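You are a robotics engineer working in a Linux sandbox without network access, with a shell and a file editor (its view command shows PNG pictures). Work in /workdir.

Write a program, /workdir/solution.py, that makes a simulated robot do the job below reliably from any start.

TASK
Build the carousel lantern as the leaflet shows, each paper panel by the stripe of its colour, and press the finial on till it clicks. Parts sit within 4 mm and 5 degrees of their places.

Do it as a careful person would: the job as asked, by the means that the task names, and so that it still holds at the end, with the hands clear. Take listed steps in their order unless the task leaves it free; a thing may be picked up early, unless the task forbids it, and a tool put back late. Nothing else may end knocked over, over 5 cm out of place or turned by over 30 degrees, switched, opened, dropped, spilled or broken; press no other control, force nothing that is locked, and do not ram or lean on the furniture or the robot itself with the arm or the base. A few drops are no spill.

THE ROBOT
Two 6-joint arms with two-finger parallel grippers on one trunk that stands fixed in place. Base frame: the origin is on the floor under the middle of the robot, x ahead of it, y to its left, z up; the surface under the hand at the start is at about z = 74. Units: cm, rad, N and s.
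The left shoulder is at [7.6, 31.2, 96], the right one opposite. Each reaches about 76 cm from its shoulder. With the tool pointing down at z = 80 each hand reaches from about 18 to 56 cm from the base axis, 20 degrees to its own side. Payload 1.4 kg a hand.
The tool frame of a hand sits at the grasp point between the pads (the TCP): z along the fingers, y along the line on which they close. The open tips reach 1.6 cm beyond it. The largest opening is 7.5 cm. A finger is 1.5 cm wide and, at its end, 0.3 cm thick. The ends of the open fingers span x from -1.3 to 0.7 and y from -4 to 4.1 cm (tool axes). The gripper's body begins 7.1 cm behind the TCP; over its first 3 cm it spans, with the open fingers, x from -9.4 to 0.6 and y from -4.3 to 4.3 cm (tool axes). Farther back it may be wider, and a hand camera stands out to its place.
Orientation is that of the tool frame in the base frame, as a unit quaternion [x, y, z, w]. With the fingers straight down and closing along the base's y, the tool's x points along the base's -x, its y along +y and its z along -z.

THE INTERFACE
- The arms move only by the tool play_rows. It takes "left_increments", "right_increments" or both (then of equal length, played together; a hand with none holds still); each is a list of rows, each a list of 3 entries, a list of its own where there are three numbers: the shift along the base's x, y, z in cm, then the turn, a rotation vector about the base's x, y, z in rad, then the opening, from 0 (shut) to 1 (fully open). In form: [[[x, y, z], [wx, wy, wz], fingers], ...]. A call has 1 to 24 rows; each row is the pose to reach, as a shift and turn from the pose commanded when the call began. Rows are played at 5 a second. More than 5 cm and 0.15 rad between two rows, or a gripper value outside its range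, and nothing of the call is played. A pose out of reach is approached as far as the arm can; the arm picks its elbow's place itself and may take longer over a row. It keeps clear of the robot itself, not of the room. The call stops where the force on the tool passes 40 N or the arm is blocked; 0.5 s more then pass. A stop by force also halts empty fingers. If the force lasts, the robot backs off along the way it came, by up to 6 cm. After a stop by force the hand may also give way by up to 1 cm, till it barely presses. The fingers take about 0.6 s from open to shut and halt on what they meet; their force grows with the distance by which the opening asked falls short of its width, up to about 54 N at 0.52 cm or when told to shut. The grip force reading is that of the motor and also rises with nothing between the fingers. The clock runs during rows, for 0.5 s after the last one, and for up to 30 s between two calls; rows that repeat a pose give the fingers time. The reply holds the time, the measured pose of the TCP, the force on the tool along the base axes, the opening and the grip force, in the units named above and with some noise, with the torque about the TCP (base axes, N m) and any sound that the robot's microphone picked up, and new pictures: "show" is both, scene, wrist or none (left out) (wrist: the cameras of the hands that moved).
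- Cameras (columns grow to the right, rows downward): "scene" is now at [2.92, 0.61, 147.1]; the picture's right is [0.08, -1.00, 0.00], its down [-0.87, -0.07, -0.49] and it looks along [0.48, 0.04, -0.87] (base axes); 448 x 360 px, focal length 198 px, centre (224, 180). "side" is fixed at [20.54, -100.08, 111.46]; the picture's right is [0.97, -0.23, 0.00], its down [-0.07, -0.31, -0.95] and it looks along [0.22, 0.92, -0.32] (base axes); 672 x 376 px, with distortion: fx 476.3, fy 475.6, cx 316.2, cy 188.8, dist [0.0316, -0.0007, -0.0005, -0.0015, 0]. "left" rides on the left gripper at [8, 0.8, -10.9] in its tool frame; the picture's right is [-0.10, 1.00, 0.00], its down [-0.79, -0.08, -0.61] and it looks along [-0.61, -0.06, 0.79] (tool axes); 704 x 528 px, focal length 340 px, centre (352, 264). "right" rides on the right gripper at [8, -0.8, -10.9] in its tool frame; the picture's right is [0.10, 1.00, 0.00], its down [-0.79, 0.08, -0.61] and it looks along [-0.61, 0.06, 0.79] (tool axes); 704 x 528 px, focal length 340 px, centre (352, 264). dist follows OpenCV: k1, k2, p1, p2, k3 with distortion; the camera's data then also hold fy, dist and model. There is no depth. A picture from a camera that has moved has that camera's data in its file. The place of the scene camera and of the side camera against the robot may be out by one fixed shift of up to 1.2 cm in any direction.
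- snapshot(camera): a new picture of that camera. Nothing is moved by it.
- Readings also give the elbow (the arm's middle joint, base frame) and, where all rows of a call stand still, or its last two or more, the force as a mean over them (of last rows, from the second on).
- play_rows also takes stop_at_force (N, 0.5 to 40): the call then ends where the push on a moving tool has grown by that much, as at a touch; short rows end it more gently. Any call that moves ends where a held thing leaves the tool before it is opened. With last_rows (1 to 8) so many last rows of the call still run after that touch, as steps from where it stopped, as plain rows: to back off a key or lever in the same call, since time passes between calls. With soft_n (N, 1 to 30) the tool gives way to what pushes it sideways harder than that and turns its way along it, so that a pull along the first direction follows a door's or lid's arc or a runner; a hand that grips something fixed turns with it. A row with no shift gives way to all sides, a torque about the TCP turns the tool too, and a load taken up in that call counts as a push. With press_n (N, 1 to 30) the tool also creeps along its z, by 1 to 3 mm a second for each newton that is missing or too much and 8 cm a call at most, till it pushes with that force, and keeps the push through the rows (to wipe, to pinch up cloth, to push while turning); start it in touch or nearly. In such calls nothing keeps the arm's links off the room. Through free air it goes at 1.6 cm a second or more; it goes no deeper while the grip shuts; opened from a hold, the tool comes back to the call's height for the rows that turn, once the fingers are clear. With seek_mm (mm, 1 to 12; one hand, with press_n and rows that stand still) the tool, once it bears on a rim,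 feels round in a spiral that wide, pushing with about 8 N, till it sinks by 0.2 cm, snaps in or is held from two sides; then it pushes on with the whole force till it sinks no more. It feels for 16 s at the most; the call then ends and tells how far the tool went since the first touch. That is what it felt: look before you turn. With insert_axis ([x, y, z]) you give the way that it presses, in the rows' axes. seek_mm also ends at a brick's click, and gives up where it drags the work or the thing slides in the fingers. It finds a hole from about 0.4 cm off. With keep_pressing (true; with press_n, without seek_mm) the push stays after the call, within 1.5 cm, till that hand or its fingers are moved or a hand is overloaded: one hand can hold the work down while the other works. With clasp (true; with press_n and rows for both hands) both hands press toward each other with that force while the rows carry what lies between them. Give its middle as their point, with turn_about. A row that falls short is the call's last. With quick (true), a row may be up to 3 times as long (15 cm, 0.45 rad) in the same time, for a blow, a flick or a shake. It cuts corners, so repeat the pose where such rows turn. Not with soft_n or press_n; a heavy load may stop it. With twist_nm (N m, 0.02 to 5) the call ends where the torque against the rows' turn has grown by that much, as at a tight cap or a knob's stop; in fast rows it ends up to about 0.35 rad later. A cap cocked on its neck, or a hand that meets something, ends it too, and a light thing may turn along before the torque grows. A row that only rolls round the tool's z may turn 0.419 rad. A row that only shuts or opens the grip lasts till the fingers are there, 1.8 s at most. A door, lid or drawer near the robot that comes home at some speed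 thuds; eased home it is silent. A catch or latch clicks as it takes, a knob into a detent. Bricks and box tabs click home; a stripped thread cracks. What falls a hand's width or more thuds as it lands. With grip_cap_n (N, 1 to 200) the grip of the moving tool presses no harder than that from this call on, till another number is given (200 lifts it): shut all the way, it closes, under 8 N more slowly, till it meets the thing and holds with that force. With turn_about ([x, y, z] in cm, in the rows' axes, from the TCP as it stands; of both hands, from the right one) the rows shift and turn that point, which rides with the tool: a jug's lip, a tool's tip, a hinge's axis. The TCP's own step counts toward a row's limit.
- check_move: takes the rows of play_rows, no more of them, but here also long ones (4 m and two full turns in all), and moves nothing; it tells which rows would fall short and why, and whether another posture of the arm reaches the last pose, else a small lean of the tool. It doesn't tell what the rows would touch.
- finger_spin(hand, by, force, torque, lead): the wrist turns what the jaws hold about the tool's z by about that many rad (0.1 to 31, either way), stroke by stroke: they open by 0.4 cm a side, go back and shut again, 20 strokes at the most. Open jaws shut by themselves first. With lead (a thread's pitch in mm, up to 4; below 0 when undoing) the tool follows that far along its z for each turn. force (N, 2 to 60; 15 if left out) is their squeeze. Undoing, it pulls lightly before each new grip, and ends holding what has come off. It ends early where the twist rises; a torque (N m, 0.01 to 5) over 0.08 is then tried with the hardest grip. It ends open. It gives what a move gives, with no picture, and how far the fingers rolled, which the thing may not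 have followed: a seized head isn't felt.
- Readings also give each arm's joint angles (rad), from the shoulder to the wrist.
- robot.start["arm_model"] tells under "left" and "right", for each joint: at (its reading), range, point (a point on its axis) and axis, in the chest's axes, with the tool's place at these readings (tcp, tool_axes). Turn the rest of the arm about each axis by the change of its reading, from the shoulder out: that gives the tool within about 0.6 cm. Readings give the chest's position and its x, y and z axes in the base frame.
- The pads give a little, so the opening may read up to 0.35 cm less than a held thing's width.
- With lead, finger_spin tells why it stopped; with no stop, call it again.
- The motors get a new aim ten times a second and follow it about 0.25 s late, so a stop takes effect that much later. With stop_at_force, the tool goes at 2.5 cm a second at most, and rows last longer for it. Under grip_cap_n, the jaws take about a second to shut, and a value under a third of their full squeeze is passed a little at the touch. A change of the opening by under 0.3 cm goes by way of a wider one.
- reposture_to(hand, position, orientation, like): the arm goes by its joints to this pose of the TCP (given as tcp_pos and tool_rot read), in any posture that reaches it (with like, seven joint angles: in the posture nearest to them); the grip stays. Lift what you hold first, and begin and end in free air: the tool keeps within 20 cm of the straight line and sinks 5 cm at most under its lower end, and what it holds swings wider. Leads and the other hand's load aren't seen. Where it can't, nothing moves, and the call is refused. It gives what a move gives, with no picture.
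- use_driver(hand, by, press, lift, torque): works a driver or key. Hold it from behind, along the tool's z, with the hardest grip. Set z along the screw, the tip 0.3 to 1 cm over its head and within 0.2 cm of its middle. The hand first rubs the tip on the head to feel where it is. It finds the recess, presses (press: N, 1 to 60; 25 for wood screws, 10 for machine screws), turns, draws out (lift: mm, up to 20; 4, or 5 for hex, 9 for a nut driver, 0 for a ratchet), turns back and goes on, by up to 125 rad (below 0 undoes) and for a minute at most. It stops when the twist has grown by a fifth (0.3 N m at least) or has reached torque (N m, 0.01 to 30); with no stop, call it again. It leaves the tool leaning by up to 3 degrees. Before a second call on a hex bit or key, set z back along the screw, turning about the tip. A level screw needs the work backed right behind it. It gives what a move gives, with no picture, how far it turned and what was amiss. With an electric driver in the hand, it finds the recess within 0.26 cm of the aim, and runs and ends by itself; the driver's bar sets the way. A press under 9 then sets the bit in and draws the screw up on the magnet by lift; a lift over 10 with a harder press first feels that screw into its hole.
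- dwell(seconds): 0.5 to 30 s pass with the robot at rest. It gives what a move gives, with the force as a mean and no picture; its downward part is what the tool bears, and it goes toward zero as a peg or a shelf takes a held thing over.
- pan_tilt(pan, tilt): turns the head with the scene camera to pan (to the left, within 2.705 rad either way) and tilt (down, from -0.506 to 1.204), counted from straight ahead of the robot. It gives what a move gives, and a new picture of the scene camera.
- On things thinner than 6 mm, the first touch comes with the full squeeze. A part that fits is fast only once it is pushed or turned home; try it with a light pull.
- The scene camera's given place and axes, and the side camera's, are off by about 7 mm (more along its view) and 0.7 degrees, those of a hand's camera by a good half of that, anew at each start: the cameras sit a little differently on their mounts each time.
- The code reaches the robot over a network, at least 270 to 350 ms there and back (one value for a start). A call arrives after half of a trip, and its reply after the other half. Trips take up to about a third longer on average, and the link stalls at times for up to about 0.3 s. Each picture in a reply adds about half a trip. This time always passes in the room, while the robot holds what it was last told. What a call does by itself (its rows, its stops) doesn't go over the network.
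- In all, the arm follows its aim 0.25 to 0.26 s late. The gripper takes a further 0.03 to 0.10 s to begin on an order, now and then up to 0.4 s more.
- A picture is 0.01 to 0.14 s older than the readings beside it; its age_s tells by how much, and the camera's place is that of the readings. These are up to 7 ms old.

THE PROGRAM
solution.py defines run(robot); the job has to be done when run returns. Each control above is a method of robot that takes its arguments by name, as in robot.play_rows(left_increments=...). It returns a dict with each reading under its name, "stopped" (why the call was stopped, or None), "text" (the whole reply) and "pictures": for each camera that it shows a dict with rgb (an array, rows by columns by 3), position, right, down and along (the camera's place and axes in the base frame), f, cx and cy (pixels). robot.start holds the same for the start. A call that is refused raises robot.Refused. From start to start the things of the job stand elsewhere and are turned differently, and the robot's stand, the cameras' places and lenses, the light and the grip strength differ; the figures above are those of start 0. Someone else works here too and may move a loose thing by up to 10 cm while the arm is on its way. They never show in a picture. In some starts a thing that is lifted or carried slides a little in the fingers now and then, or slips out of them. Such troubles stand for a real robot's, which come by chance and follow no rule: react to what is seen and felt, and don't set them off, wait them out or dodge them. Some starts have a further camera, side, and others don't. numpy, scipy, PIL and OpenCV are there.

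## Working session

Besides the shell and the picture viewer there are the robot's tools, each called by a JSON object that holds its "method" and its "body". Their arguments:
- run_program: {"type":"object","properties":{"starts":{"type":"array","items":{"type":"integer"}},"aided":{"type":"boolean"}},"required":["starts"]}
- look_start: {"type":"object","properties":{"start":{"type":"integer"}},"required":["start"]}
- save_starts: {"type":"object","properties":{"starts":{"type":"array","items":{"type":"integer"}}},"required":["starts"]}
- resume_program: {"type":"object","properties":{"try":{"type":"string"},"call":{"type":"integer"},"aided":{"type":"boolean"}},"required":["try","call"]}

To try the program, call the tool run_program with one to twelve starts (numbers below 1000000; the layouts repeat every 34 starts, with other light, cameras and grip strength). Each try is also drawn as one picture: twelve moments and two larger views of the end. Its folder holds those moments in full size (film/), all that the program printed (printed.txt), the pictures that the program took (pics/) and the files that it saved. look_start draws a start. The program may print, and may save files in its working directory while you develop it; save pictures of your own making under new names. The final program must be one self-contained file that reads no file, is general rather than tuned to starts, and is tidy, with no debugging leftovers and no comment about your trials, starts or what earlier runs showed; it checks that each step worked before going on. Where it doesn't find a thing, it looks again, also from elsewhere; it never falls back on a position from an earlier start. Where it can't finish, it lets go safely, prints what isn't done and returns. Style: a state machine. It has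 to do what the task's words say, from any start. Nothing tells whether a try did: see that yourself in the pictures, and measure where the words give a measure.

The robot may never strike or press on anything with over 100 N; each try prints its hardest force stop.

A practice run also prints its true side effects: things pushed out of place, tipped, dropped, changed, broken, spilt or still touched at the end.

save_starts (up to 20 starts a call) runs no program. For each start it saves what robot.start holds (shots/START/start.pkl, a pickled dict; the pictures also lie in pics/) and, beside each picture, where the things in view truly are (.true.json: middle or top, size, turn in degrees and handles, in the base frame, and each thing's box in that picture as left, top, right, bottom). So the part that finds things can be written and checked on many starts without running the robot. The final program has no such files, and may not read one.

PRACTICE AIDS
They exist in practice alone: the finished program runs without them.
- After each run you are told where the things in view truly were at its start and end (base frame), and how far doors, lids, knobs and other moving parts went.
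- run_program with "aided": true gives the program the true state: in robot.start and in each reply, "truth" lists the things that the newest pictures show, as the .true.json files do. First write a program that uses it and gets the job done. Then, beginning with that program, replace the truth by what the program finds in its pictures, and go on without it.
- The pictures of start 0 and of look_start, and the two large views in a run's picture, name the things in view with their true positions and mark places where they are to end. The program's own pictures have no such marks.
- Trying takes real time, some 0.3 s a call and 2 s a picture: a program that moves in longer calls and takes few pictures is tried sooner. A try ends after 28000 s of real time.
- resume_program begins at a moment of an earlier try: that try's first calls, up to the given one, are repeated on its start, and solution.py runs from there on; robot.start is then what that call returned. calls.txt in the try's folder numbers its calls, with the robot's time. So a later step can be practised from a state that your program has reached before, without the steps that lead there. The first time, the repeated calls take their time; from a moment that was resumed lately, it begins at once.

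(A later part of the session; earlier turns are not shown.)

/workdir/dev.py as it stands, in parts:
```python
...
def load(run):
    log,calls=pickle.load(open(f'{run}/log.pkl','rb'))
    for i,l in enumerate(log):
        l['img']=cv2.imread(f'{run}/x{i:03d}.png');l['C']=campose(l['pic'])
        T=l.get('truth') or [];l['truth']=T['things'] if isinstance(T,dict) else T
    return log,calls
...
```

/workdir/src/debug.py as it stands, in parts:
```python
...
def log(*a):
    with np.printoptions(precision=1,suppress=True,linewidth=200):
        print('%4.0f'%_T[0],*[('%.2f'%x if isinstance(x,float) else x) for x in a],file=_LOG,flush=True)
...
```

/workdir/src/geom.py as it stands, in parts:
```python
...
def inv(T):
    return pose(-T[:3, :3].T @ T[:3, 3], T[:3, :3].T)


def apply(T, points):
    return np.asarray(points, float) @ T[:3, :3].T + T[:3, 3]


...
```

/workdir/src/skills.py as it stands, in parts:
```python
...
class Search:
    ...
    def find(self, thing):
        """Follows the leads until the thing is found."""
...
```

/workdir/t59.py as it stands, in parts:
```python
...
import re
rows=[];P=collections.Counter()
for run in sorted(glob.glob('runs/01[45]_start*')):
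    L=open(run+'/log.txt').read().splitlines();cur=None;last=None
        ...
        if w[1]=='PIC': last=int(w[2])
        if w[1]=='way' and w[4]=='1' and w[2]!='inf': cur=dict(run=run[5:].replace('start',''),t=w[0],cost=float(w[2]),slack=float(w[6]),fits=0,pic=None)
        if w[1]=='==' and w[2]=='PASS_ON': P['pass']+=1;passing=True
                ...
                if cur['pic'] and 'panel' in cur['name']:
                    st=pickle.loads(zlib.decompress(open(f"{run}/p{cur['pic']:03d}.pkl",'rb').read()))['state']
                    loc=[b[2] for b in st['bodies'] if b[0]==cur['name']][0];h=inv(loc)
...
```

```bash
cd /workdir && export OMP_NUM_THREADS=1 OPENBLAS_NUM_THREADS=1 && sed -i "s/slack=float(w\[6\])/slack=float(w[6]) if len(w)>6 else -1/; s/^rows=\[\];P/passing=False;rows=[];P/" t59.py && python t59.py
```

```text
Counter({'pass': 44})
015_11 1898 yello pitch -79 [-4.3 12.2] cost 2.78 sl 1.0 fits 1 panel sticks on its way down
015_11 1828 yello pitch -78 [-4.5 12.3] cost 2.4 sl 1.0 fits 1 panel sticks on its way down
015_11 1753 yello pitch -76 [-4.5 12.2] cost 2.93 sl 1.0 fits 2 panel sticks on its way down
015_11 1594 yello pitch -76 [-4.5 12.2] cost 2.43 sl 1.0 fits 2 the base has moved
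015_11 1633 yello pitch -76 [-4.4 12.3] cost 2.26 sl 1.0 fits 1 panel sticks on its way down
015_11 1407 yello pitch -75 [-4.5 12.2] cost 2.51 sl 1.0 fits 6 l does not go into its place
015_11 1695 yello pitch -75 [-4.6 12.1] cost 2.5 sl 1.0 fits 1 panel sticks on its way down
015_24 1646 yello pitch -75 [-4.6 12. ] cost 2.56 sl 1.0 fits 2 panel sticks on its way down
015_11 1328 yello pitch -74 [-4.3 12. ] cost 2.52 sl 1.0 fits 1 panel sticks on its way down
015_24 1523 blue  pitch -74 [-1.1 11.7] cost 2.2 sl 1.0 fits 2 ok
014_18 1285 yello pitch -66 [ 1.8 12. ] cost 1.58 sl -1 fits 3 the base has moved
015_22 1151 green pitch -66 [-2.1 12.6] cost 1.96 sl 0.0 fits 4 ok
015_15 1242 yello pitch -66 [ 2.  12.6] cost 1.61 sl 0.0 fits 2 low panel cannot be moved on
015_22 1051 green pitch -66 [-2.1 12.5] cost 2.6 sl 0.0 fits 1 een panel cannot be moved on
015_22 989 green pitch -66 [-2.2 12.5] cost 2.7 sl 0.0 fits 1 een panel cannot be moved on
015_22 1100 green pitch -66 [-2.2 12.5] cost 3.02 sl 0.0 fits 1 een panel cannot be moved on
014_7 1085 green pitch -66 [ 4.6 12.3] cost 4.02 sl -1 fits 1 ok
015_24 1335 red p pitch -65 [-2.4 12. ] cost 2.08 sl 0.0 fits 2 ok
014_10 1782 yello pitch -65 [-2.3 12. ] cost 2.07 sl -1 fits 1 ok
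014_18 931 green pitch -65 [-1.8 12.6] cost 1.48 sl -1 fits 2 ok
014_7 837 red p pitch -65 [ 2.6 12.2] cost 0.11 sl -1 fits 1 ok
015_24 1170 green pitch -65 [ 2.3 12.4] cost 0.0 sl 0.0 fits 3 ok
015_19 1208 blue  pitch -65 [-2. 12.] cost 2.21 sl 0.0 fits 1 ok
015_15 1132 yello pitch -65 [ 2.1 12.3] cost 4.49 sl 1.0 fits 2 panel sticks on its way down
015_9 772 green pitch -65 [ 2.2 11.6] cost 0.97 sl 0.0 fits 1 ok
014_7 1370 yello pitch -65 [-2.8 11.9] cost 2.51 sl -1 fits 6 l does not go into its place
015_21 999 yello pitch -65 [ 4.8 12.3] cost 3.29 sl 0.0 fits 1 ok
015_20 630 green pitch -65 [ 2.1 11.9] cost 0.09 sl 0.0 fits 1 ok
015_15 810 green pitch -65 [-2.  11.9] cost 1.38 sl 0.0 fits 1 ok
014_1 732 green pitch -65 [-2. 12.] cost 2.37 sl -1 fits 1 ok
014_7 920 blue  pitch -64 [-4.7 12.2] cost 0.66 sl -1 fits 4 ok
014_14 1952 blue  pitch -64 [ 2.5 12.6] cost 2.9 sl -1 fits 4 panel sticks on its way down
015_20 810 blue  pitch -64 [-1.9 12.2] cost 1.66 sl 0.0 fits 1 ok
014_7 1201 yello pitch -64 [-2.3 12. ] cost 2.25 sl -1 fits 2 the base has moved
014_14 2065 blue  pitch -64 [ 2.1 12. ] cost 0.59 sl -1 fits 2 ok
014_7 1263 yello pitch -64 [-2.4 11.9] cost 2.21 sl -1 fits 6 l does not go into its place
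014_10 1414 green pitch -63 [ 2.1 12.5] cost 2.69 sl -1 fits 2 ok
014_7 1524 yello pitch -63 [-2.4 12. ] cost 2.15 sl -1 fits 6 the base has moved
014_7 1494 yello pitch -63 [-2.4 11.9] cost 2.24 sl -1 fits 1 the base has moved
014_18 1398 yello pitch -63 [ 3.8 12.9] cost 2.51 sl -1 fits 1 the base has moved
014_7 1648 yello pitch -63 [-2.5 11.9] cost 2.31 sl -1 fits 4 the base has moved
015_22 1631 yello pitch -62 [ 1.9 11.7] cost 4.26 sl 0.0 fits 2 ok
014_7 1895 yello pitch -62 [-2.6 12. ] cost 2.14 sl -1 fits 6 the base has moved
014_7 1745 yello pitch -62 [-2.3 12. ] cost 1.74 sl -1 fits 1 the base has moved
014_7 1768 yello pitch -62 [-2.2 12. ] cost 1.41 sl -1 fits 6 l does not go into its place
014_7 2035 yello pitch -61 [-2.8 11.9] cost 2.45 sl -1 fits 2 the base has moved
014_5 928 green pitch -59 [ 2.2 12.3] cost 4.76 sl -1 fits 1 ok
014_14 1860 red p pitch -59 [-2.1 12.2] cost 5.76 sl -1 fits 2 ok
014_1 853 red p pitch -57 [ 4.8 12. ] cost 0.9 sl -1 fits 2 ok
015_19 1019 green pitch -56 [ 0.  12.1] cost 0.0 sl 0.0 fits 1 ok
014_12 850 blue  pitch -56 [ 2.1 12. ] cost 0.0 sl -1 fits 2 ok
015_17 793 green pitch -55 [ 0.  11.7] cost 0.1 sl 0.0 fits 1 ok
014_2 859 blue  pitch -55 [ 2.3 12. ] cost 0.01 sl -1 fits 2 ok
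015_20 723 red p pitch -55 [-2.2 11.8] cost 0.92 sl 0.0 fits 1 ok
014_2 757 red p pitch -55 [-0.1 12.1] cost 0.11 sl -1 fits 3 ok
014_4 939 red p pitch -55 [ 1.9 12.3] cost 1.3 sl -1 fits 2 ok
015_17 963 blue  pitch -55 [-4.4 12.2] cost 2.02 sl 0.0 fits 1 ok
015_13 1358 yello pitch -55 [ 2.2 12.1] cost 0.0 sl 0.0 fits 2 ok
015_11 1029 green pitch -55 [-0.1 12.1] cost 0.0 sl 0.0 fits 2 ok
015_19 1288 yello pitch -55 [-4.6 12. ] cost 0.53 sl 0.0 fits 3 ok
015_6 1032 blue  pitch -55 [ 2.3 12.4] cost 2.36 sl 0.0 fits 1 ok
014_23 829 green pitch -55 [ 2.  12.1] cost 0.42 sl -1 fits 1 ok
015_6 934 red p pitch -54 [ 2.1 12. ] cost 2.4 sl 0.0 fits 1 ok
014_4 1048 blue  pitch -54 [ 1.7 12.2] cost 0.0 sl -1 fits 2 ok
014_5 1249 yello pitch -54 [-2.1 11.9] cost 0.4 sl -1 fits 1 ok
014_10 1613 blue  pitch -53 [-4.4 11.8] cost 0.5 sl -1 fits 1 ok
015_13 1070 green pitch -51 [ 0.1 12.7] cost 0.1 sl 0.0 fits 1 ok
014_14 2159 yello pitch -46 [ 2.1 12. ] cost 0.0 sl -1 fits 1 ok
014_14 1721 green pitch -46 [ 0.1 11.9] cost 0.0 sl -1 fits 1 ok
014_12 1017 yello pitch -46 [ 4.6 12.4] cost 0.38 sl -1 fits 1 panel sticks on its way down
015_19 1096 red p pitch -45 [ 0.3 12. ] cost 0.36 sl 0.0 fits 1 ok
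014_10 1503 red p pitch -45 [-2.2 11.9] cost 0.51 sl -1 fits 2 ok
014_12 985 yello pitch -45 [ 4.4 12.4] cost 0.19 sl -1 fits 2 the base has moved
015_11 1249 blue  pitch -45 [-1.9 12.2] cost 0.0 sl 0.0 fits 1 ok
015_16 767 red p pitch -45 [ 0.1 11.9] cost 0.0 sl 0.0 fits 1 ok
015_22 1483 blue  pitch -45 [ 2.3 12.1] cost 0.0 sl 0.0 fits 1 ok
015_11 1135 red p pitch -45 [-2.1 12.1] cost 0.03 sl 0.0 fits 3 ok
015_17 1088 yello pitch -45 [-4.6 12.1] cost 0.27 sl 0.0 fits 1 ok
014_12 939 yello pitch -45 [ 4.5 12.3] cost 0.33 sl -1 fits 1 the base has moved
015_16 854 blue  pitch -45 [ 0.1 12.1] cost 0.0 sl 0.0 fits 1 ok
014_12 1060 yello pitch -45 [ 4.3 12.3] cost 0.0 sl -1 fits 4 ok
015_13 1160 red p pitch -45 [ 0.2 12.1] cost 0.48 sl 0.0 fits 1 ok
014_4 798 green pitch -45 [-0.1 11.9] cost 0.0 sl -1 fits 2 ok
015_20 939 yello pitch -45 [ 2.  12.1] cost 0.0 sl 0.0 fits 1 ok
015_21 928 blue  pitch -45 [ 2.5 12. ] cost 0.05 sl 0.0 fits 1 ok
015_15 995 blue  pitch -45 [ 2.2 12.1] cost 0.0 sl 0.0 fits 1 ok
015_22 1410 red p pitch -45 [ 2.1 11.8] cost 0.0 sl 0.0 fits 1 ok
015_15 909 red p pitch -45 [ 2.3 12. ] cost 0.0 sl 0.0 fits 1 ok
015_13 1259 blue  pitch -45 [ 4.4 11.9] cost 0.21 sl 0.0 fits 1 ok
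015_9 973 blue  pitch -45 [ 2.2 12.2] cost 0.0 sl 0.0 fits 1 ok
015_17 880 red p pitch -45 [-1.7 12.1] cost 0.79 sl 0.0 fits 1 ok
014_4 1187 yello pitch -45 [ 3.6 12. ] cost 0.0 sl -1 fits 2 ok
014_3 535 green pitch -45 [-0.1 12. ] cost 0.03 sl -1 fits 2 ok
014_12 768 red p pitch -44 [-0.1 12. ] cost 1.16 sl -1 fits 2 ok
014_4 1134 yello pitch -44 [ 4.4 11.9] cost 0.15 sl -1 fits 2 panel sticks on its way down
014_5 1015 red p pitch -44 [ 0.4 12. ] cost 0.52 sl -1 fits 1 ok
015_6 1157 yello pitch -44 [ 4.6 12. ] cost 0.32 sl 0.0 fits 1 ok
014_23 1024 blue  pitch -44 [-0. 12.] cost 0.0 sl -1 fits 1 ok
014_18 1118 blue  pitch -44 [ 0.1 12.2] cost 0.03 sl -1 fits 1 ok
014_18 1028 red p pitch -44 [ 0.  12.1] cost 2.58 sl -1 fits 1 ok
014_5 1114 blue  pitch -44 [ 0.5 12. ] cost 0.0 sl -1 fits 1 ok
014_3 782 yello pitch -43 [ 2.  12.1] cost 0.0 sl -1 fits 2 ok
014_23 932 red p pitch -32 [ 0.3 11.7] cost 0.03 sl -1 fits 2 ok
015_21 809 red p pitch -30 [ 0.1 12.1] cost 0.0 sl 0.0 fits 2 ok
014_12 677 green pitch -29 [-0.1 12.2] cost 0.0 sl -1 fits 2 ok
116 Counter({(-60, True): 37, (-45, True): 22, (-75, True): 19, (-75, False): 19, (-90, False): 8, (-30, True): 7, (-60, False): 3, (-45, False): 1})
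```

```bash
cd /workdir && grep -h -B3 -A6 "would meet" runs/015_start20/log.txt | cut -c1-260 | head -60; echo ------; grep -h -B3 -A6 "would meet" runs/015_start15/log.txt | cut -c1-260 | head -50
```

```text
  70 == FIND tea light 1 cpu 21.40
  70 find tea light 2 [25.2 25.6 74.9]
  70   path left 2 gap 1.71 from 1.37
  75 NOTE call 22 play_rows ["left hand out of reach, approached as far as the arm can: row 10 (row 10: the arm would meet the robot's body; short by 0.3 cm and 0.0 rad)"] None
  75 TROUBLE Trouble('the left arm was stopped on its way')
  75 == RECOVER tea light 1 cpu 22.10
  75 == CHOOSE tea light 1 cpu 22.11
  75 == FIND tea light 1 cpu 22.11
  75 find finial [ 24.9 -30.5  75.7]
  75   path right 2 gap 2.47 from 3.45
--
  80 == FIND tea light 1 cpu 25.43
  80 find tea light 2 [25.2 25.6 74.9]
  80   path left 2 gap 1.72 from 2.24
  85 NOTE call 26 play_rows ["left hand out of reach, approached as far as the arm can: row 1 (row 1: the arm would meet the robot's body; short by 0.5 cm and 0.052 rad)"] None
  86 TROUBLE Trouble('the left arm was stopped on its way')
  86 == RECOVER tea light 1 cpu 26.32
  86 == CHOOSE tea light 1 cpu 26.32
  86 == FIND tea light 1 cpu 26.32
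  86 find tea light 2 [25.2 25.6 74.9]
  86   path left 2 gap 1.72 from 2.20
  88 NOTE call 28 play_rows ["left hand out of reach, approached as far as the arm can: row 1 (row 1: the arm would meet the robot's body; short by 0.8 cm and 0.035 rad)"] None
  89 TROUBLE Trouble('the left arm was stopped on its way')
  89 == RECOVER tea light 1 cpu 27.09
  89 == CHOOSE tea light 1 cpu 27.09
  89 == FIND tea light 1 cpu 27.09
  89 find tea light 2 [25.2 25.6 74.9]
  89   path left 2 gap 1.72 from 2.20
  91 NOTE call 30 play_rows ["left hand out of reach, approached as far as the arm can: row 1 (row 1: the arm would meet the robot's body; short by 0.7 cm and 0.035 rad)"] None
  92 TROUBLE Trouble('the left arm was stopped on its way')
  92 == RECOVER tea light 1 cpu 27.74
  92 == CHOOSE tea light 1 cpu 27.75
  92 == FIND tea light 1 cpu 27.75
  92 find tea light 2 [25.2 25.6 74.9]
  92   path left 2 gap 1.72 from 2.20
  94 NOTE call 32 play_rows ["left hand out of reach, approached as far as the arm can: row 1 (row 1: the arm would meet the robot's body; short by 0.7 cm and 0.035 rad)"] None
  95 TROUBLE Trouble('the left arm was stopped on its way')
  95 == RECOVER tea light 1 cpu 28.54
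  95 == CHOOSE tea light 1 cpu 28.54
  95 == FIND tea light 1 cpu 28.54
  95 find tea light 2 [25.2 25.6 74.9]
  95   path left 2 gap 1.72 from 2.20
  97 NOTE call 34 play_rows ["left hand out of reach, approached as far as the arm can: row 1 (row 1: the arm would meet the robot's body; short by 0.7 cm and 0.035 rad)"] None
  98 TROUBLE Trouble('the left arm was stopped on its way')
  98 == RECOVER tea light 1 cpu 29.29
  98 == CHOOSE tea light 1 cpu 29.30
  98 == FIND tea light 1 cpu 29.30
  98 find tea light 2 [25.2 25.6 74.9]
  98   path left 2 gap 1.72 from 2.20
 100 NOTE call 36 play_rows ["left hand out of reach, approached as far as the arm can: row 1 (row 1: the arm would meet the robot's body; short by 0.6 cm and 0.035 rad)"] None
 101 TROUBLE Trouble('the left arm was stopped on its way')
 101 == GIVE_UP tea light 1 cpu 30.15
 101 SKIP tea light 1
 101 == CHOOSE None cpu 30.16
 101 == FIND tea light 2 cpu 30.16
 101 find tea light 2 [25.2 25.6 74.9]
 101   path left 2 gap 1.72 from 2.20
 103 NOTE call 38 play_rows ["left hand out of reach, approached as far as the arm can: row 1 (row 1: the arm would meet the robot's body; short by 0.7 cm and 0.035 rad)"] None
 104 TROUBLE Trouble('the left arm was stopped on its way')
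 104 == RECOVER tea light 2 cpu 31.09
------
1502     see finial 0.43 chi 4 len 131 sh 0.61 far 0.4 mm[-0.0 -0.0 0.0] deg[0.0 -0.2 0.1]
1502   vague 0.44
1502   path left 4 gap 4.10 from 3.21
1514 NOTE call 851 play_rows ['left hand out of reach, approached as far as the arm can: row 1 (row 1: the arm would meet the other arm; short by 0.4 cm and 0.035 rad)'] None
1514 TROUBLE Trouble('the left arm was stopped on its way')
1514 == RECOVER finial cpu 279.92
1516 == BRING finial cpu 279.92
1516 way 0.19 0.19 1 slack 0.00
1516   path right 2 gap 1.81 from 1.67
1518 NOTE call 854 play_rows ['right hand out of reach, approached as far as the arm can: row 1 (row 1: the arm would meet the other arm; short by 1.6 cm and 0.052 rad)'] None
1518 TROUBLE Trouble('the right arm was stopped on its way')
1518 == RECOVER finial cpu 279.95
1518 == BRING finial cpu 279.95
1518 way 0.19 0.19 1 slack 0.00
1518   path right 2 gap 1.81 from 1.70
1519 NOTE call 856 play_rows ['right hand out of reach, approached as far as the arm can: row 1 (row 1: the arm would meet the other arm; short by 0.6 cm and 0.035 rad)'] None
1519 TROUBLE Trouble('the right arm was stopped on its way')
1519 == RECOVER finial cpu 279.98
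1519 == BRING finial cpu 279.98
1519 way 0.19 0.19 1 slack 0.00
1519   path right 2 gap 1.81 from 1.72
1520 NOTE call 858 play_rows ['right hand out of reach, approached as far as the arm can: row 1 (row 1: the arm would meet the other arm; short by 0.5 cm and 0.035 rad)'] None
1520 TROUBLE Trouble('the right arm was stopped on its way')
1520 == GIVE_UP finial cpu 280.00
1520   path right 4 gap 2.64 from 1.74
1525   PIC 374 right call 861
1525     see base 0.90 chi 2 len 1412 sh 0.87 far 1.5 mm[-0.1 -0.3 -0.3] deg[-0.2 -0.0 0.0]
1530     nudge [ -0.   27.3  -0.  -23.8 -15.6 -13.8] [ -2.2   8.6  -0.1 -32.9  -5.9 -19.9] [15.  30.4 13.2 21.1 12.5 11.4]
```

```bash
cd /workdir && grep -l check_move src/*.py old/*/*.py 2>/dev/null; grep -rh "check_move" runs/*/calls.txt 2>/dev/null | head -5; ls runs | head -80 | tr '\n' ' '; ls runs/015_start20 | grep -v pkl; sed -n 18,30p runs/015_start20/calls.txt | cut -c1-250; grep -h -o "out of reach[^]]*" runs/01[2345]*/log.txt | sed 's/[0-9.]\+/N/g' | sort | uniq -c | sort -rn | head
```

```text
src/ex1.py
src/ex10.py
old/src1/ex1.py
old/src1/ex10.py
old/src2/ex1.py
old/src2/ex10.py
old/src3/ex1.py
old/src3/ex10.py
old/src4/ex1.py
old/src4/ex10.py
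old/src5/ex1.py
old/src5/ex10.py
old/src6_before/ex1.py
old/src6_before/ex10.py
22 28.9 s check_move
4 9.3 s check_move
5 9.6 s check_move
6 10.0 s check_move
7 10.4 s check_move
003_start0 004_start0 005_start0 005_start10 005_start2 006_start0 007_start0 008_start0 008_start2 009_start0 010_start12 010_start16 010_start2 010_start20 010_start25 010_start3 011_start0 011_start12 011_start2 012_start0 012_start11 012_start12 012_start16 012_start20 012_start23 012_start25 012_start32 012_start33 012_start36 012_start7 012_start9 013_start16 013_start3 014_start0 014_start1 014_start10 014_start12 014_start14 014_start18 014_start2 014_start23 014_start3 014_start4 014_start5 014_start7 015_start11 015_start13 015_start15 015_start16 015_start17 015_start19 015_start20 015_start21 015_start22 015_start24 015_start6 015_start9 calls.txt
film
film.png
log.txt
pics
printed.txt
solution.py
18 61.1 s snapshot
19 65.7 s play_rows
20 69.9 s play_rows
21 70.3 s snapshot
22 75.0 s play_rows
23 80.4 s play_rows
24 80.8 s snapshot
25 85.0 s play_rows
26 86.0 s reposture_to
27 87.9 s play_rows
28 89.0 s reposture_to
29 90.8 s play_rows
30 91.9 s reposture_to
     22 out of reach, approached as far as the arm can: row N (row N: the arm would meet the other arm; short by N cm and N rad)'
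     15 out of reach, approached as far as the arm can: row N (row N: the arm would meet the robot's body; short by N cm and N rad)"
      2 out of reach, approached as far as the arm can: row N (row N: the arm can't take that pose from this posture; short by N cm and N rad)"
      1 out of reach, approached as far as the arm can: row N (row N: the arm can't take that pose from this posture; short by N cm and N rad)", 'stops so far: N, the hardest at N N'
      1 out of reach" % armNheldNname)
      1 out of reach
```

```bash
cd /workdir && grep -n -B6 -A8 check_move src/ex10.py | cut -c1-220; grep -l check_move runs/*/calls.txt; for f in $(grep -l check_move runs/*/calls.txt); do d=$(dirname $f); echo $d; head -c 1500 $d/printed.txt; done | cut -c1-400 | head -60
```

```text
2-    import pickle
3-    rig=Rig(robot);w=rig.world;L,R=rig.arms;kit=Kit(rig);out=[];rng=np.random.default_rng(int(abs(robot.start['left_tcp_pos'][0])*100))
4-    def move(a,T): a.follow(Room(a,partner=NOBODY).paced([a.joints,inverse(a.hand,T)]))
5-    def check(a,Ts,tag):
6-        S=forward(a.hand,a.aim)
7-        rows=[[(T[:3,3]-S[:3,3]).tolist(),rotvec(T[:3,:3]@S[:3,:3].T).tolist(),a.grip/7.5] for T in Ts]
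8:        try: r=robot.check_move(**{a.hand+'_increments':rows});t=r['text']
9-        except Exception as e: t='EXC '+str(e)
10-        out.append((tag,a.hand,inverse(a.hand,Ts[-1]),rig.other(a).read.copy(),a.opening,rig.other(a).opening,t))
11-    move(R,pose([24,-38,108],down(0,.5)));move(L,pose([32,24,100],down(0,.3)));L.fingers(5.6)
12-    tr=Solids([(kit.trunk.shape,HERE)]);n=0
13-    while n<130:
14-        T=pose([rng.uniform(18,32),rng.uniform(-15,48),rng.uniform(75.5,80)],down(rng.uniform(-2.2,2.2),rng.uniform(-.6,.8),rng.uniform(-.2,.2)));q=inverse('left',T)
15-        if joint_margin(q)<.1 or joint_margin(inverse('left',shifted(T,15*UP)))<.03: continue
16-        g=tr.gap(L.balls(q))
runs/003_start0/calls.txt
runs/013_start16/calls.txt
runs/013_start3/calls.txt
runs/003_start0
right cmd [ 55. -10. 102.] err [-0.65  0.27  0.11] [0.9 0.4 0.3] F [-7.9, -3.4, -3.7] t 2.7 None
right cmd [60. -2. 98.] err [-3.58 -5.84  3.7 ] [ 1.  -1.4  0.7] F [-5.0, -3.3, -1.0] t 4.5 None
right cmd [ 60. -18.  98.] err [-3.85 -5.85  1.36] [-0.6  2.6 -0.7] F [9.3, 1.6, 4.0] t 7.3 None
right cmd [ 62. -18. 104.] err [-3.67 -5.75  2.19] [ 0.6  1.7 -0.1] F [6.5, 0.8, 3.3] t 9.5 None
right cmd [ 62.  -2. 104.] err [-3.86 -5.68  3.36] [ 0.6 -0.7  1.1] F [-9.4, -5.1, -5.7] t 12.2 None
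dict_keys(['stopped', 'text', 'taken', 'truth', 'pictures'])
taken
t: 12.2
left_tcp_pos: [25.68, 47.11, 96.58]
left_tool_rot: [-0.004, 1.0, 0.002, -0.002]
left_contact_force: [-0.2, 0.3, 0.3]
left_wrist_torque: [0.01, 0.02, -0.01]
left_opening: 7.5
left_grasp_force: 0.0
left_joint angles: [-0.616, 0.093, 0.0, 1.787, 1.264, 1.576, -0.609]
left_elbow: [9.58, 32.73, 122.24]
right_tcp_pos: [58.14, -7.68, 107.36]
right_tool_rot: [-0.006, 0.898, 0.009, 0.441]
right_contact_force: [-9.4, -5.1, -5.7]
right_wrist_torque: [0.06, -0.04, 0.08]
right_opening: 7.51
right_grasp_force: 0.0
right_joint angles: [0.485, 0.642, 0.0, 0.819, 0.822, 1.927, 0.307]
right_elbow: [21.69, -21.67, 117.15]
right joints allow a turn about the tool's z of: [1.745, -2.443]
chest position: [-0.03, -0.01, 95.99]
chest axes: [[1.0, 0.0, 0.0], [0.0, 1.0, 0.0], [0.0, 0.0, 1.0]]
head pan, tilt: [0.08, 1.063]
right cmd [ 45. -11. 100.] err [ 5.94 -1.2   5.74] [  3.  -28.5  -0.3] F [-9.0, -3.6, -7.8] t 14.6 None
right cmd [ 48. -11.  92runs/013_start16
runs/013_start3
```

```bash
cd /workdir && sed -n 16,29p src/ex10.py | cut -c1-240; ls runs/013_start16; python - <<'E'
import pickle,glob,collections,re
for f in glob.glob('runs/013_start*/*.pkl'):
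    try: o=pickle.load(open(f,'rb'))
    except Exception as e: continue
    print(f,len(o))
    C=collections.Counter((r[0],re.sub(r'-?[0-9.]+','N',r[-1])[:330]) for r in o)
    for k,v in C.most_common(14): print(v,k)
E
```

```text
        g=tr.gap(L.balls(q))
        if not -1<g<4: continue
        n+=1;check(L,[shifted(T,(6,0,20)),shifted(T,15*UP),T],'trunk')
    move(L,pose([30,30,108],down(-.5,.6)))
    for k,(P,Rr) in enumerate((((36,0,102),down(.9,.9)),((40,-3,100),down(.6,.4)),((38,-2,104),down(1.2,1.2)))):
        move(R,pose(P,Rr));R.fingers(1.8);L.fingers(3.8);n=0
        while n<90:
            T=pose(np.array(P)+rng.normal(size=3)*[6,4,6]+[0,4,0],down(rng.uniform(-2,.3),rng.uniform(0,1.5),rng.uniform(-.9,.9)));q=inverse('left',T)
            if joint_margin(q)<.1: continue
            g=balls_gap(L.balls(q),R.balls());B=backed_off(T,9);qb=inverse('left',B)
            if not .3<g<4.5 or joint_margin(qb)<.03 or balls_gap(L.balls(qb),R.balls())<4.5: continue
            n+=1;check(L,[shifted(B,(0,8,3)),B,T],'arm')
    pickle.dump(out,open('checks.pkl','wb'))
def log(*a): pass
calls.txt
checks.pkl
film
film.png
pics
printed.txt
solution.py
runs/013_start16/checks.pkl 400
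237 ('arm', 'every row is in reach')
86 ('trunk', 'every row is in reach')
22 ('arm', 'left hand would fall short: row N (row N: joint N at its end (N is at the shoulder); short by N cm and N rad; another posture of the arm reaches the last pose)')
15 ('trunk', 'left hand would fall short: row N (row N: joint N at its end (N is at the shoulder); short by N cm and N rad; another posture of the arm reaches the last pose)')
14 ('trunk', "left hand would fall short: row N (row N: the arm would meet the robot's body; short by N cm and N rad; no clear posture reaches the last pose from here; it does with the tool turned by [N, N, N] rad about the base axes)")
10 ('arm', 'left hand would fall short: row N, N (row N: joint N at its end (N is at the shoulder); short by N cm and N rad; another posture of the arm reaches the last pose)')
8 ('trunk', 'left hand would fall short: row N, N (row N: joint N at its end (N is at the shoulder); short by N cm and N rad; another posture of the arm reaches the last pose)')
2 ('trunk', "left hand would fall short: row N (row N: the arm would meet the robot's body; short by N cm and N rad; another posture of the arm reaches the last pose)")
2 ('trunk', 'left hand would fall short: row N, N (row N: joint N at its end (N is at the shoulder); short by N cm and N rad; no clear posture reaches the last pose from here; it does with the tool turned by [N, N, N] rad about the base axes)')
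1 ('trunk', 'left hand would fall short: row N, N, N (row N: joint N at its end (N is at the shoulder); short by N cm and N rad; another posture of the arm reaches the last pose)')
1 ('trunk', 'left hand would fall short: row N, N, N (row N: joint N at its end (N is at the shoulder); short by N cm and N rad; no clear posture reaches the last pose from here; it does with the tool turned by [N, N, N] rad about the base axes)')
1 ('trunk', 'left hand would fall short: row N (row N: joint N at its end (N is at the shoulder); short by N cm and N rad; no clear posture reaches the last pose from here; it does with the tool turned by [N, N, N] rad about the base axes)')
1 ('arm', "left hand would fall short: row N (row N: the arm would meet the robot's body; short by N cm and N rad; another posture of the arm reaches the last pose)")
runs/013_start3/checks.pkl 400
244 ('arm', 'every row is in reach')
81 ('trunk', 'every row is in reach')
25 ('trunk', "left hand would fall short: row N (row N: the arm would meet the robot's body; short by N cm and N rad; no clear posture reaches the last pose from here; it does with the tool turned by [N, N, N] rad about the base axes)")
15 ('arm', 'left hand would fall short: row N (row N: joint N at its end (N is at the shoulder); short by N cm and N rad; another posture of the arm reaches the last pose)')
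14 ('trunk', 'left hand would fall short: row N (row N: joint N at its end (N is at the shoulder); short by N cm and N rad; another posture of the arm reaches the last pose)')
8 ('arm', 'left hand would fall short: row N, N (row N: joint N at its end (N is at the shoulder); short by N cm and N rad; another posture of the arm reaches the last pose)')
5 ('trunk', 'left hand would fall short: row N, N (row N: joint N at its end (N is at the shoulder); short by N cm and N rad; another posture of the arm reaches the last pose)')
3 ('trunk', "left hand would fall short: row N (row N: the arm would meet the robot's body; short by N cm and N rad; another posture of the arm reaches the last pose)")
2 ('trunk', 'left hand would fall short: row N, N (row N: joint N at its end (N is at the shoulder); short by N cm and N rad; no clear posture reaches the last pose from here; it does with the tool turned by [N, N, N] rad about the base axes)')
2 ('arm', 'left hand would fall short: row N (row N: joint N, N at its end (N is at the shoulder); short by N cm and N rad; another posture of the arm reaches the last pose)')
1 ('arm', "left hand would fall short: row N, N (row N: the arm would meet the robot's body; short by N cm and N rad; another posture of the arm reaches the last pose)")
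```

```bash
cd /workdir && cat off.py | head -50; grep -n "def light_shape" -A14 src/shapes.py; grep -n "WELL" src/shapes.py | head -5; grep -n "def down" -A6 src/geom.py; cat > t60.py <<'E'
exec(open('off.py').read())
for run in sorted(glob.glob('runs/01[45]_start*')):
    L=open(run+'/log.txt').read().splitlines();cur=None;last=None
    for l in L:
        w=l.split()
        if len(w)<2: continue
        if w[1]=='PIC': last=int(w[2])
        if w[1]=='grip' and w[2]=='tea': cur=dict(name=' '.join(w[2:5]),op=w[5],t=w[0],fits=0,pic=None,held='')
        if cur:
            if w[1]=='held': cur['held']=l[l.find('mm'):];cur['pic']=last+1
            if w[1]=='==' and w[2]=='FIT': cur['fits']+=1
            if w[1]=='TROUBLE' or (w[1]=='==' and w[2]=='CHOOSE'):
                end=l[l.find('(')+2:-2] if w[1]=='TROUBLE' else 'ok'
                if cur['pic']:
                    st=pickle.loads(zlib.decompress(open(f"{run}/p{cur['pic']:03d}.pkl",'rb').read()))['state']
                    h=inv([b[2] for b in st['bodies'] if b[0]==cur['name']][0]);ax=inv(h)
                    top=apply(ax,np.array([0,0,1.4]))
                    print(run[5:].replace('start',''),cur['t'],'pitch %3.0f'%np.degrees(math.atan2(-h[2,0],-h[2,2])),'top xz',top[[0,2]].round(2),cur['op'],cur['held'],cur['fits'],end[-25:])
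                cur=None
E
python t60.py | sort -k4 -n | cut -c1-150
```

```text
# offline helpers: load the modules, rebuild a logged state, overlay drawing
import pickle,json,glob,sys,time,os,zlib
os.chdir('/workdir')
MODS="geom kin shapes world vision arm plan parts".split()+[m for m in "choice skills job truth".split() if os.path.exists(f"/workdir/src/{m}.py")]
for _m in MODS: exec(compile(open(f'/workdir/src/{_m}.py').read(),f'/workdir/src/{_m}.py','exec'))
exec(open('/workdir/src/debug.py').read().replace("open('log.txt','a')","sys.stdout"))
exec(open('/workdir/viz.py').read())
np.set_printoptions(precision=3,suppress=True,linewidth=170)
class Stub:
    def __init__(s,start): s.start=start
    def snapshot(s,camera): return {'pictures':{camera:s.pic},'text':''}
START0=pickle.load(open('/workdir/shots/0/start.pkl','rb'))
def rundir(run): return run if '/' in run else glob.glob('/workdir/runs/*%s_start%s'%tuple(run.split('_')))[0]
def picfile(run,n,cam):
    ns=[int(l.split()[2]) for l in open(run+'/log.txt') if ' PIC ' in l and l.split()[3]==cam]
    fs=sorted(glob.glob(f'{run}/pics/*_{cam}.png'),key=lambda f:int(f.split('/')[-1].split('_')[0]))[1+(cam=='scene'):]
    return fs[ns.index(n)]
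def reload(run,n):
    run=rundir(run);d=pickle.loads(zlib.decompress(open(f'{run}/p{n:03d}.pkl','rb').read()));st=d['state']
    rig=Rig(Stub(START0));w=rig.world;kit=Kit(rig)
    B={b.name:b for b in w.nodes if isinstance(b,Body)};B.update({a.hand:a for a in rig.arms})
    for name,par,loc,slot in st['bodies']:
        assert B[name].slots.start==slot;B[name].parent=B.get(par);B[name].local=loc
    for a,s in zip(rig.arms,st['arms']):
        for k,v in s.items(): setattr(a,k,v)
        a.held=B.get(s['held']);a.refresh()
    rig.robot.pic=dict(d['data'],rgb=d['rgb'] if d.get('rgb') is not None else cv2.imread(picfile(run,n,d['cam']))[:,:,::-1])
    pic=rig.look_from_above() if d['cam']=='scene' else rig.look(B[d['cam']])
    w.covariance=np.zeros((STATE_SIZE,STATE_SIZE));k=len(st['P']);w.covariance[:k,:k]=st['P'];pic.truth=d['truth'];pic.kit=kit;return pic,B
def fixflags(pic,B):
    kit=pic.kit
    for b in B.values():
        if isinstance(b,Part):
            b.is_stowed=b.is_snug=False
            if b.parent is kit.rack and isinstance(b,(Post,Spindle,Bar,Panel)) or b.parent is kit.base:
                b.is_stowed=True;b.is_snug=isinstance(b,(Post,Spindle,Bar));b.is_placed=b.parent is kit.base
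def shot(run,n,names,sc=.85,crop=None,loc=False):
    pic,B=reload(run,n);fixflags(pic,B)
    bs=[B[k] for k in names]
    if loc: [pic.locate(b) for b in bs]
    return overlay(pic,bs,sc,crop,f'{run} {n}')
243:def light_shape():
244-    s = Shape()
245-    s.turned([(0, 0.08), (1.78, 0.08), (1.78, 1.77)], "any")
246-    s.ring(1.8, 1.77, "paper")
247-    for tone in ("white", "paper"):
248-        s.halo(0.5, 1.77, tone, count=4)
249-        s.halo(1.3, 1.77, tone, count=8)
250-        s.halo(3.2, 1.0, tone, -1.0, 12)
251-    return s.done()
252-
253-
254-def carousel_shape():
255-    """The origin is where it bears on the spindle, level with the ring's upper rim."""
256-    s = Shape()
257-    s.drum(4.45, -0.5, -0.2)
146:WELL = 3.6
147:WELL_DEPTH = 0.6
169:    for y in (-WELL, WELL):
133:def down(yaw=0.0, pitch=0.0, roll=0.0):
134-    """Tool axes with the fingers down; pitch leans them away from the camera's side."""
135-    return rot_z(yaw) @ rot_y(-pitch) @ rot_x(roll) @ np.diag([-1.0, 1.0, -1.0])
015_21 269 pitch -28 top xz [-0.16  1.22] 3.45 mm[2.1 0.1 -0.4] deg[0.2 -1.6 0.1] 1 ok
015_9 253 pitch -16 top xz [-0.08  1.18] 3.45 mm[0.9 0.5 -0.7] deg[0.1 0.8 0.2] 1 ok
014_1 87 pitch  13 top xz [0.28 0.91] 3.43 mm[-3.3 -0.3 2.2] deg[-1.5 1.8 -4.5] 1 ok
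014_10 180 pitch  14 top xz [0.19 1.19] 3.49 mm[-2.2 -0.2 -0.8] deg[1.5 0.5 -0.1] 2 ok
014_23 220 pitch  14 top xz [-0.02  1.27] 3.45 mm[-0.2 -0.1 -1.5] deg[0.5 0.7 -0.1] 1 ok
014_7 111 pitch  14 top xz [-0.23  1.09] 3.47 mm[1.8 0.0 0.2] deg[-0.8 1.3 -0.4] 2 ok
015_17 199 pitch  14 top xz [0.1  1.23] 3.45 mm[-1.3 -0.2 -1.2] deg[-0.9 0.5 -2.3] 2 ok
014_2 82 pitch  15 top xz [0.03 1.1 ] 3.43 mm[-0.4 0.7 0.1] deg[1.3 -0.3 -0.5] 2 ok
014_5 76 pitch  15 top xz [-0.33  0.95] 3.48 mm[3.1 0.1 1.6] deg[-0.2 -0.4 -0.3] 2 ok
015_11 337 pitch  15 top xz [-0.16  1.34] 3.47 mm[1.4 0.2 -2.2] deg[0.3 0.1 -0.6] 1 ight 2 does not sit right
015_11 547 pitch  15 top xz [-0.12  1.2 ] 3.47 mm[0.9 0.2 -0.9] deg[-0.8 0.3 -0.8] 1 ok
015_15 115 pitch  15 top xz [0.01 1.37] 3.41 mm[-0.4 0.2 -2.6] deg[0.2 0.3 0.5] 1 ok
015_17 141 pitch  15 top xz [0.05 1.23] 3.44 mm[-0.6 0.3 -1.2] deg[0.7 -0.4 1.2] 1 ok
015_19 444 pitch  15 top xz [-0.03  1.29] 3.46 mm[0.1 -0.2 -1.8] deg[-0.3 -0.1 -0.0] 1 ok
014_2 156 pitch  16 top xz [-0.42  0.96] 3.50 mm[4.1 -0.1 1.5] deg[-0.6 -0.7 -0.7] 2 ok
015_11 406 pitch  16 top xz [-0.03  1.14] 3.51 mm[0.3 0.4 -0.3] deg[-1.0 -0.8 -0.4] 1 ight 2 does not sit right
015_16 113 pitch  16 top xz [-0.27  0.97] 3.50 mm[2.7 0.1 1.5] deg[0.1 -0.9 0.4] 1 ok
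015_6 148 pitch  16 top xz [-0.31  1.05] 3.56 mm[3.1 0.5 0.7] deg[3.8 -0.9 -5.1] 1 ok
015_9 165 pitch  16 top xz [-0.03  1.03] 3.47 mm[0.3 0.3 0.9] deg[0.2 -1.0 -0.8] 1 ok
014_10 134 pitch  17 top xz [-0.04  0.76] 3.45 mm[0.5 -0.6 3.5] deg[-0.7 -2.0 1.0] 0 ok
014_18 234 pitch  17 top xz [0.19 1.04] 3.47 mm[-1.7 0.2 0.6] deg[-0.8 -2.3 -1.9] 1 ok
014_23 283 pitch  17 top xz [-0.32  0.99] 3.45 mm[3.2 -0.1 1.3] deg[-0.6 -1.7 -1.1] 2 ok
014_4 246 pitch  17 top xz [0.04 1.07] 3.46 mm[-0.2 0.2 0.4] deg[0.1 -2.3 0.5] 2 ok
015_16 198 pitch  17 top xz [-0.06  0.96] 3.43 mm[0.7 -0.4 1.5] deg[-1.4 -2.3 -0.3] 1 ok
014_12 98 pitch  18 top xz [0.12 1.23] 3.47 mm[-0.9 -0.3 -1.2] deg[-0.6 -2.7 0.4] 1 ok
014_18 292 pitch  18 top xz [0.16 1.18] 3.44 mm[-1.3 -0.1 -0.7] deg[-0.6 -2.5 -0.1] 1 ok
014_3 82 pitch  18 top xz [0.01 1.05] 3.49 mm[0.2 -0.6 0.6] deg[-0.2 -2.8 1.4] 1 ok
014_4 157 pitch  18 top xz [-0.06  1.4 ] 3.44 mm[1.1 0.5 -2.9] deg[0.4 -3.1 -0.2] 2 ok
014_3 146 pitch  25 top xz [-0.08  1.19] 3.43 mm[-0.0 -0.1 -0.2] deg[-0.4 3.3 0.5] 1 ok
015_15 190 pitch  27 top xz [-0.15  1.31] 3.45 mm[1.0 0.4 -1.5] deg[-0.0 1.5 -1.2] 1 ok
015_22 148 pitch  27 top xz [-0.38  1.22] 3.47 mm[3.4 0.2 -0.6] deg[0.1 1.3 -0.1] 1 ok
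014_0 182 pitch  28 top xz [0.11 1.05] 3.46 mm[-1.2 -0.2 1.2] deg[-0.6 -0.3 -0.3] 6 oes not go into its place
015_11 206 pitch  28 top xz [-0.18  0.95] 3.55 mm[1.5 0.1 2.2] deg[-3.1 0.5 3.5] 1  2 sticks on its way down
015_11 128 pitch  29 top xz [0.13 1.15] 3.49 mm[-1.3 0.8 0.2] deg[-1.8 -0.6 -2.9] 1 ok
014_12 159 pitch  30 top xz [0.03 1.12] 3.43 mm[-0.1 -0.0 0.5] deg[0.4 -2.1 0.9] 2 ok
014_5 168 pitch  30 top xz [0.19 0.96] 3.47 mm[-1.8 0.0 2.0] deg[-0.3 -1.9 -0.8] 0 1 has slid in the fingers
014_10 257 pitch  33 top xz [0.11 1.48] 3.47 mm[-2.4 -1.0 -2.6] deg[-2.8 4.9 -2.5] 4 ok
015_21 140 pitch  36 top xz [-0.06  1.3 ] 3.47 mm[0.2 -0.0 -1.0] deg[-0.5 1.5 -0.8] 1 ok
014_1 145 pitch  37 top xz [0.12 1.31] 3.46 mm[-1.3 -0.1 -1.1] deg[0.7 0.6 1.1] 2 ok
014_7 197 pitch  37 top xz [0.08 1.17] 3.48 mm[-1.0 0.1 0.3] deg[-0.9 0.7 -2.0] 6 ok
015_22 264 pitch  38 top xz [-0.6   0.98] 3.44 mm[4.6 -0.1 1.6] deg[7.6 8.8 -4.2] 0 the left arm finds no way
015_19 531 pitch  45 top xz [0.22 1.25] 3.51 mm[-2.2 -0.2 -0.2] deg[-2.3 0.9 2.7] 1 ok
015_24 409 pitch  45 top xz [-0.06  1.22] 3.44 mm[0.6 -0.0 0.0] deg[-0.9 1.3 -0.4] 1 ok
015_24 532 pitch  45 top xz [-0.16  1.21] 3.47 mm[1.5 0.0 0.1] deg[-0.0 1.3 0.2] 1 ok
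015_6 214 pitch  45 top xz [-0.21  1.04] 3.48 mm[2.2 -0.0 1.8] deg[1.3 0.9 1.3] 1 ok
015_13 123 pitch  46 top xz [-0.22  1.29] 3.45 mm[2.3 -0.1 -0.7] deg[-0.0 0.4 0.3] 1 ok
015_13 202 pitch  46 top xz [-0.09  1.35] 3.47 mm[1.2 -0.3 -1.2] deg[-0.7 -0.1 0.2] 6 oes not go into its place
015_22 350 pitch  46 top xz [0.02 1.43] 3.51 mm[-0.2 -0.8 -2.0] deg[-1.1 0.7 -0.4] 1 ok
```

```bash
cd /workdir && cat ed.py; head -20 src/geom.py; grep -n "partner\|best_view\|share_in_sight" src/*.py | grep -v "^src/ex" | cut -c1-170; cat dry.py | head -70
```

```text
def sub(f,a,b,n=1):
    f='/workdir/src/'+f+'.py';s=open(f).read();assert a in s,(f,a);open(f,'w').write(s.replace(a,b,n))
def cut(f,a,b,new):
    f='/workdir/src/'+f+'.py';s=open(f).read();i=s.index(a);j=s.index(b,i+1) if b else len(s);open(f,'w').write(s[:i]+new+s[j:])
import collections
import contextlib
import enum
import itertools
import math

import cv2
import numpy as np
from scipy.spatial import cKDTree
from scipy.spatial.distance import cdist
from scipy.spatial.transform import Rotation

UP = np.array([0.0, 0.0, 1.0])
HERE = np.eye(4)
TABLE_Z = 74.0
QUARTER = math.pi / 2
DEGREE = math.pi / 180
RANDOM = np.random.default_rng(1)


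src/choice.py:31:        room = Room(arm, part.width + part.spare, ignore=[part], partner=NOBODY)
src/choice.py:47:        self.rooms = {arm: Room(arm, part.width + part.spare / 2, ignore=[part], partner=NOBODY) for arm in self.rig.arms}
src/choice.py:133:                    partner = waiting.balls(waiting.joints_for(T @ theirs), waiting.hand_balls(part.width))
src/choice.py:134:                    room = Room(arm, part.width + part.spare, ignore=[part], partner=partner)
src/choice.py:176:                    room, tool = Room(arm, handle.width + handle.spare, ignore=[handle], partner=NOBODY), handle.pose() @ hold
src/plan.py:35:    def __init__(self, arm, opening=None, load=None, ignore=(), partner=None):
src/plan.py:43:        self.partner = arm.rig.other(arm).balls() if partner is None else partner
src/plan.py:53:        return min(self.solids.gap(balls), balls_gap(balls, self.partner) - 1.2)
src/plan.py:151:def share_in_sight(arm, q, points, solids, partner):
src/plan.py:155:    balls = np.vstack([arm.balls(q), partner])
src/plan.py:174:def best_view(arm, points, reach, wish, through=(), partner=None, lowest=TABLE_Z):
src/plan.py:176:    room = Room.now(arm, partner=partner)
src/plan.py:184:                cost += 12 * (1 - share_in_sight(arm, q, points, solids, room.partner))
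src/skills.py:69:        partner = self.rig.other(arm)
src/skills.py:71:        if partner.held is None and any(balls_gap(arm.balls(q), partner.balls()) < 3.0 for q in joints):
src/skills.py:72:            self.rest(partner)
src/skills.py:113:        q = best_view(watcher, points, reach, wish, [arm.held], busy)
src/skills.py:152:        before = Room(arm, opening, partner=None if is_passed else NOBODY).way_out(planned)
src/skills.py:404:        q = best_view(arm, points, reach, wish, [thing], lowest=TABLE_Z + 10)
# dry run of the whole job with an ideal fake robot (no pictures: all is where the truth says)
import pickle,sys,os,json,time,numpy as np
sys.path.insert(0,'/workdir');os.chdir('/workdir');import tt
s=int(sys.argv[1]);st=pickle.load(open(f'shots/{s}/start.pkl','rb'));TH=tt.things(s)
os.makedirs('/tmp/dry',exist_ok=True);os.chdir('/tmp/dry')
for m in "geom kin shapes world vision arm plan parts choice skills job debug truth".split(): exec(compile(open(f'/workdir/src/{m}.py').read(),f'/workdir/src/{m}.py','exec'))
_LOG=open(f'log{s}.txt','w');FRICTION*=0;DROOP*=0;PULSE*=0;PULSE_GAIN[:]=1
W=[1];J=[None]
class R:
    start=st;Refused=ValueError
    def __init__(r): r.T={h:pose(st[h+'_tcp_pos'],Rotation.from_quat(st[h+'_tool_rot']).as_matrix()) for h in HANDS};r.o=dict(left=7.5,right=7.5);r.t=0;r.n=0;r.pics=0
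    def rep(r):
        job=J[0];_T[0]=r.t
        d=dict(st,text='heard: snap' if job.part is job.kit.finial and job.holder() and job.kit.finial.over(job.kit.finial.places()[0])[1]<.2 and job.kit.finial.over(job.kit.finial.places()[0])[0]<1 else '',stopped=None,t=r.t)
        for h,T in r.T.items():
            q=inverse(h,T);S=SIDE[h]
            d.update({h+'_contact_force':[0,0,0],h+'_tcp_pos':T[:3,3],h+'_tool_rot':Rotation.from_matrix(T[:3,:3]).as_quat(),h+'_joint angles':[-S*q[0],q[1],0,q[2],q[3],S*q[4]+np.pi/2,S*q[5]],h+'_opening':r.o[h]})
        return d
    def play_rows(r,**k):
        for h in r.T:
            rows=k.get(h+'_increments')
            if rows:
                C=r.T[h];P=C;assert len(rows)<=24
                for a,b,c in rows:
                    T=pose(C[:3,3]+a,rot(b)@C[:3,:3]);assert distance(P,T)<=5 and angle(P,T)<=.15,(distance(P,T),angle(P,T));P=T
                r.T[h]=T;r.o[h]=c*7.5 if c>0 else (r.o[h] if getattr(r,h,1)==0 else W[0]-.05);setattr(r,h,c);r.t+=.2*len(rows)+.85;r.n+=1
        return r.rep()
    def pan_tilt(r,**k): return r.rep()
    def reposture_to(r,**k): return r.rep()
    def snapshot(r,camera):
        p=dict(st['pictures'][camera])
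        if camera!='scene':
            C=r.T[camera]@camera_mount(camera);p.update(position=C[:3,3],right=C[:3,0],down=C[:3,1],along=C[:3,2])
        r.t+=.5;r.pics+=1;return dict(pictures={camera:p},text='')
_g=Hands.grip
def grip(s,arm,part,hold): W[0]=part.width;return _g(s,arm,part,hold)
Hands.grip=grip
Picture.locate=lambda *a,**k:True
Kit.spot=lambda s,p,t:t.is_known()
Kit.discover=lambda *a:False
Kit.sort_panels=lambda *a:None
Thing.is_sure=lambda s:s.is_known()
_K=Kit;rob=R();job=Job.__new__(Job);J[0]=job
def mk(rig):
    global Kit;Kit=_K;return kit_from_truth(rig,TH)
Kit=mk;job.__init__(rob);t0=time.time();job.run()
L=open(f'log{s}.txt').read()
print(s,'sim %.0f calls %d pics %d cpu %.0f'%(rob.t,rob.n,rob.pics,time.time()-t0),'passes',L.count('== PASS'),'drags',L.count('dragged'),'nowatch',L.count('NO WATCH'),[l[13:110] for l in L.split('\n') if 'TROUBLE' in l][:8],flush=True)
```

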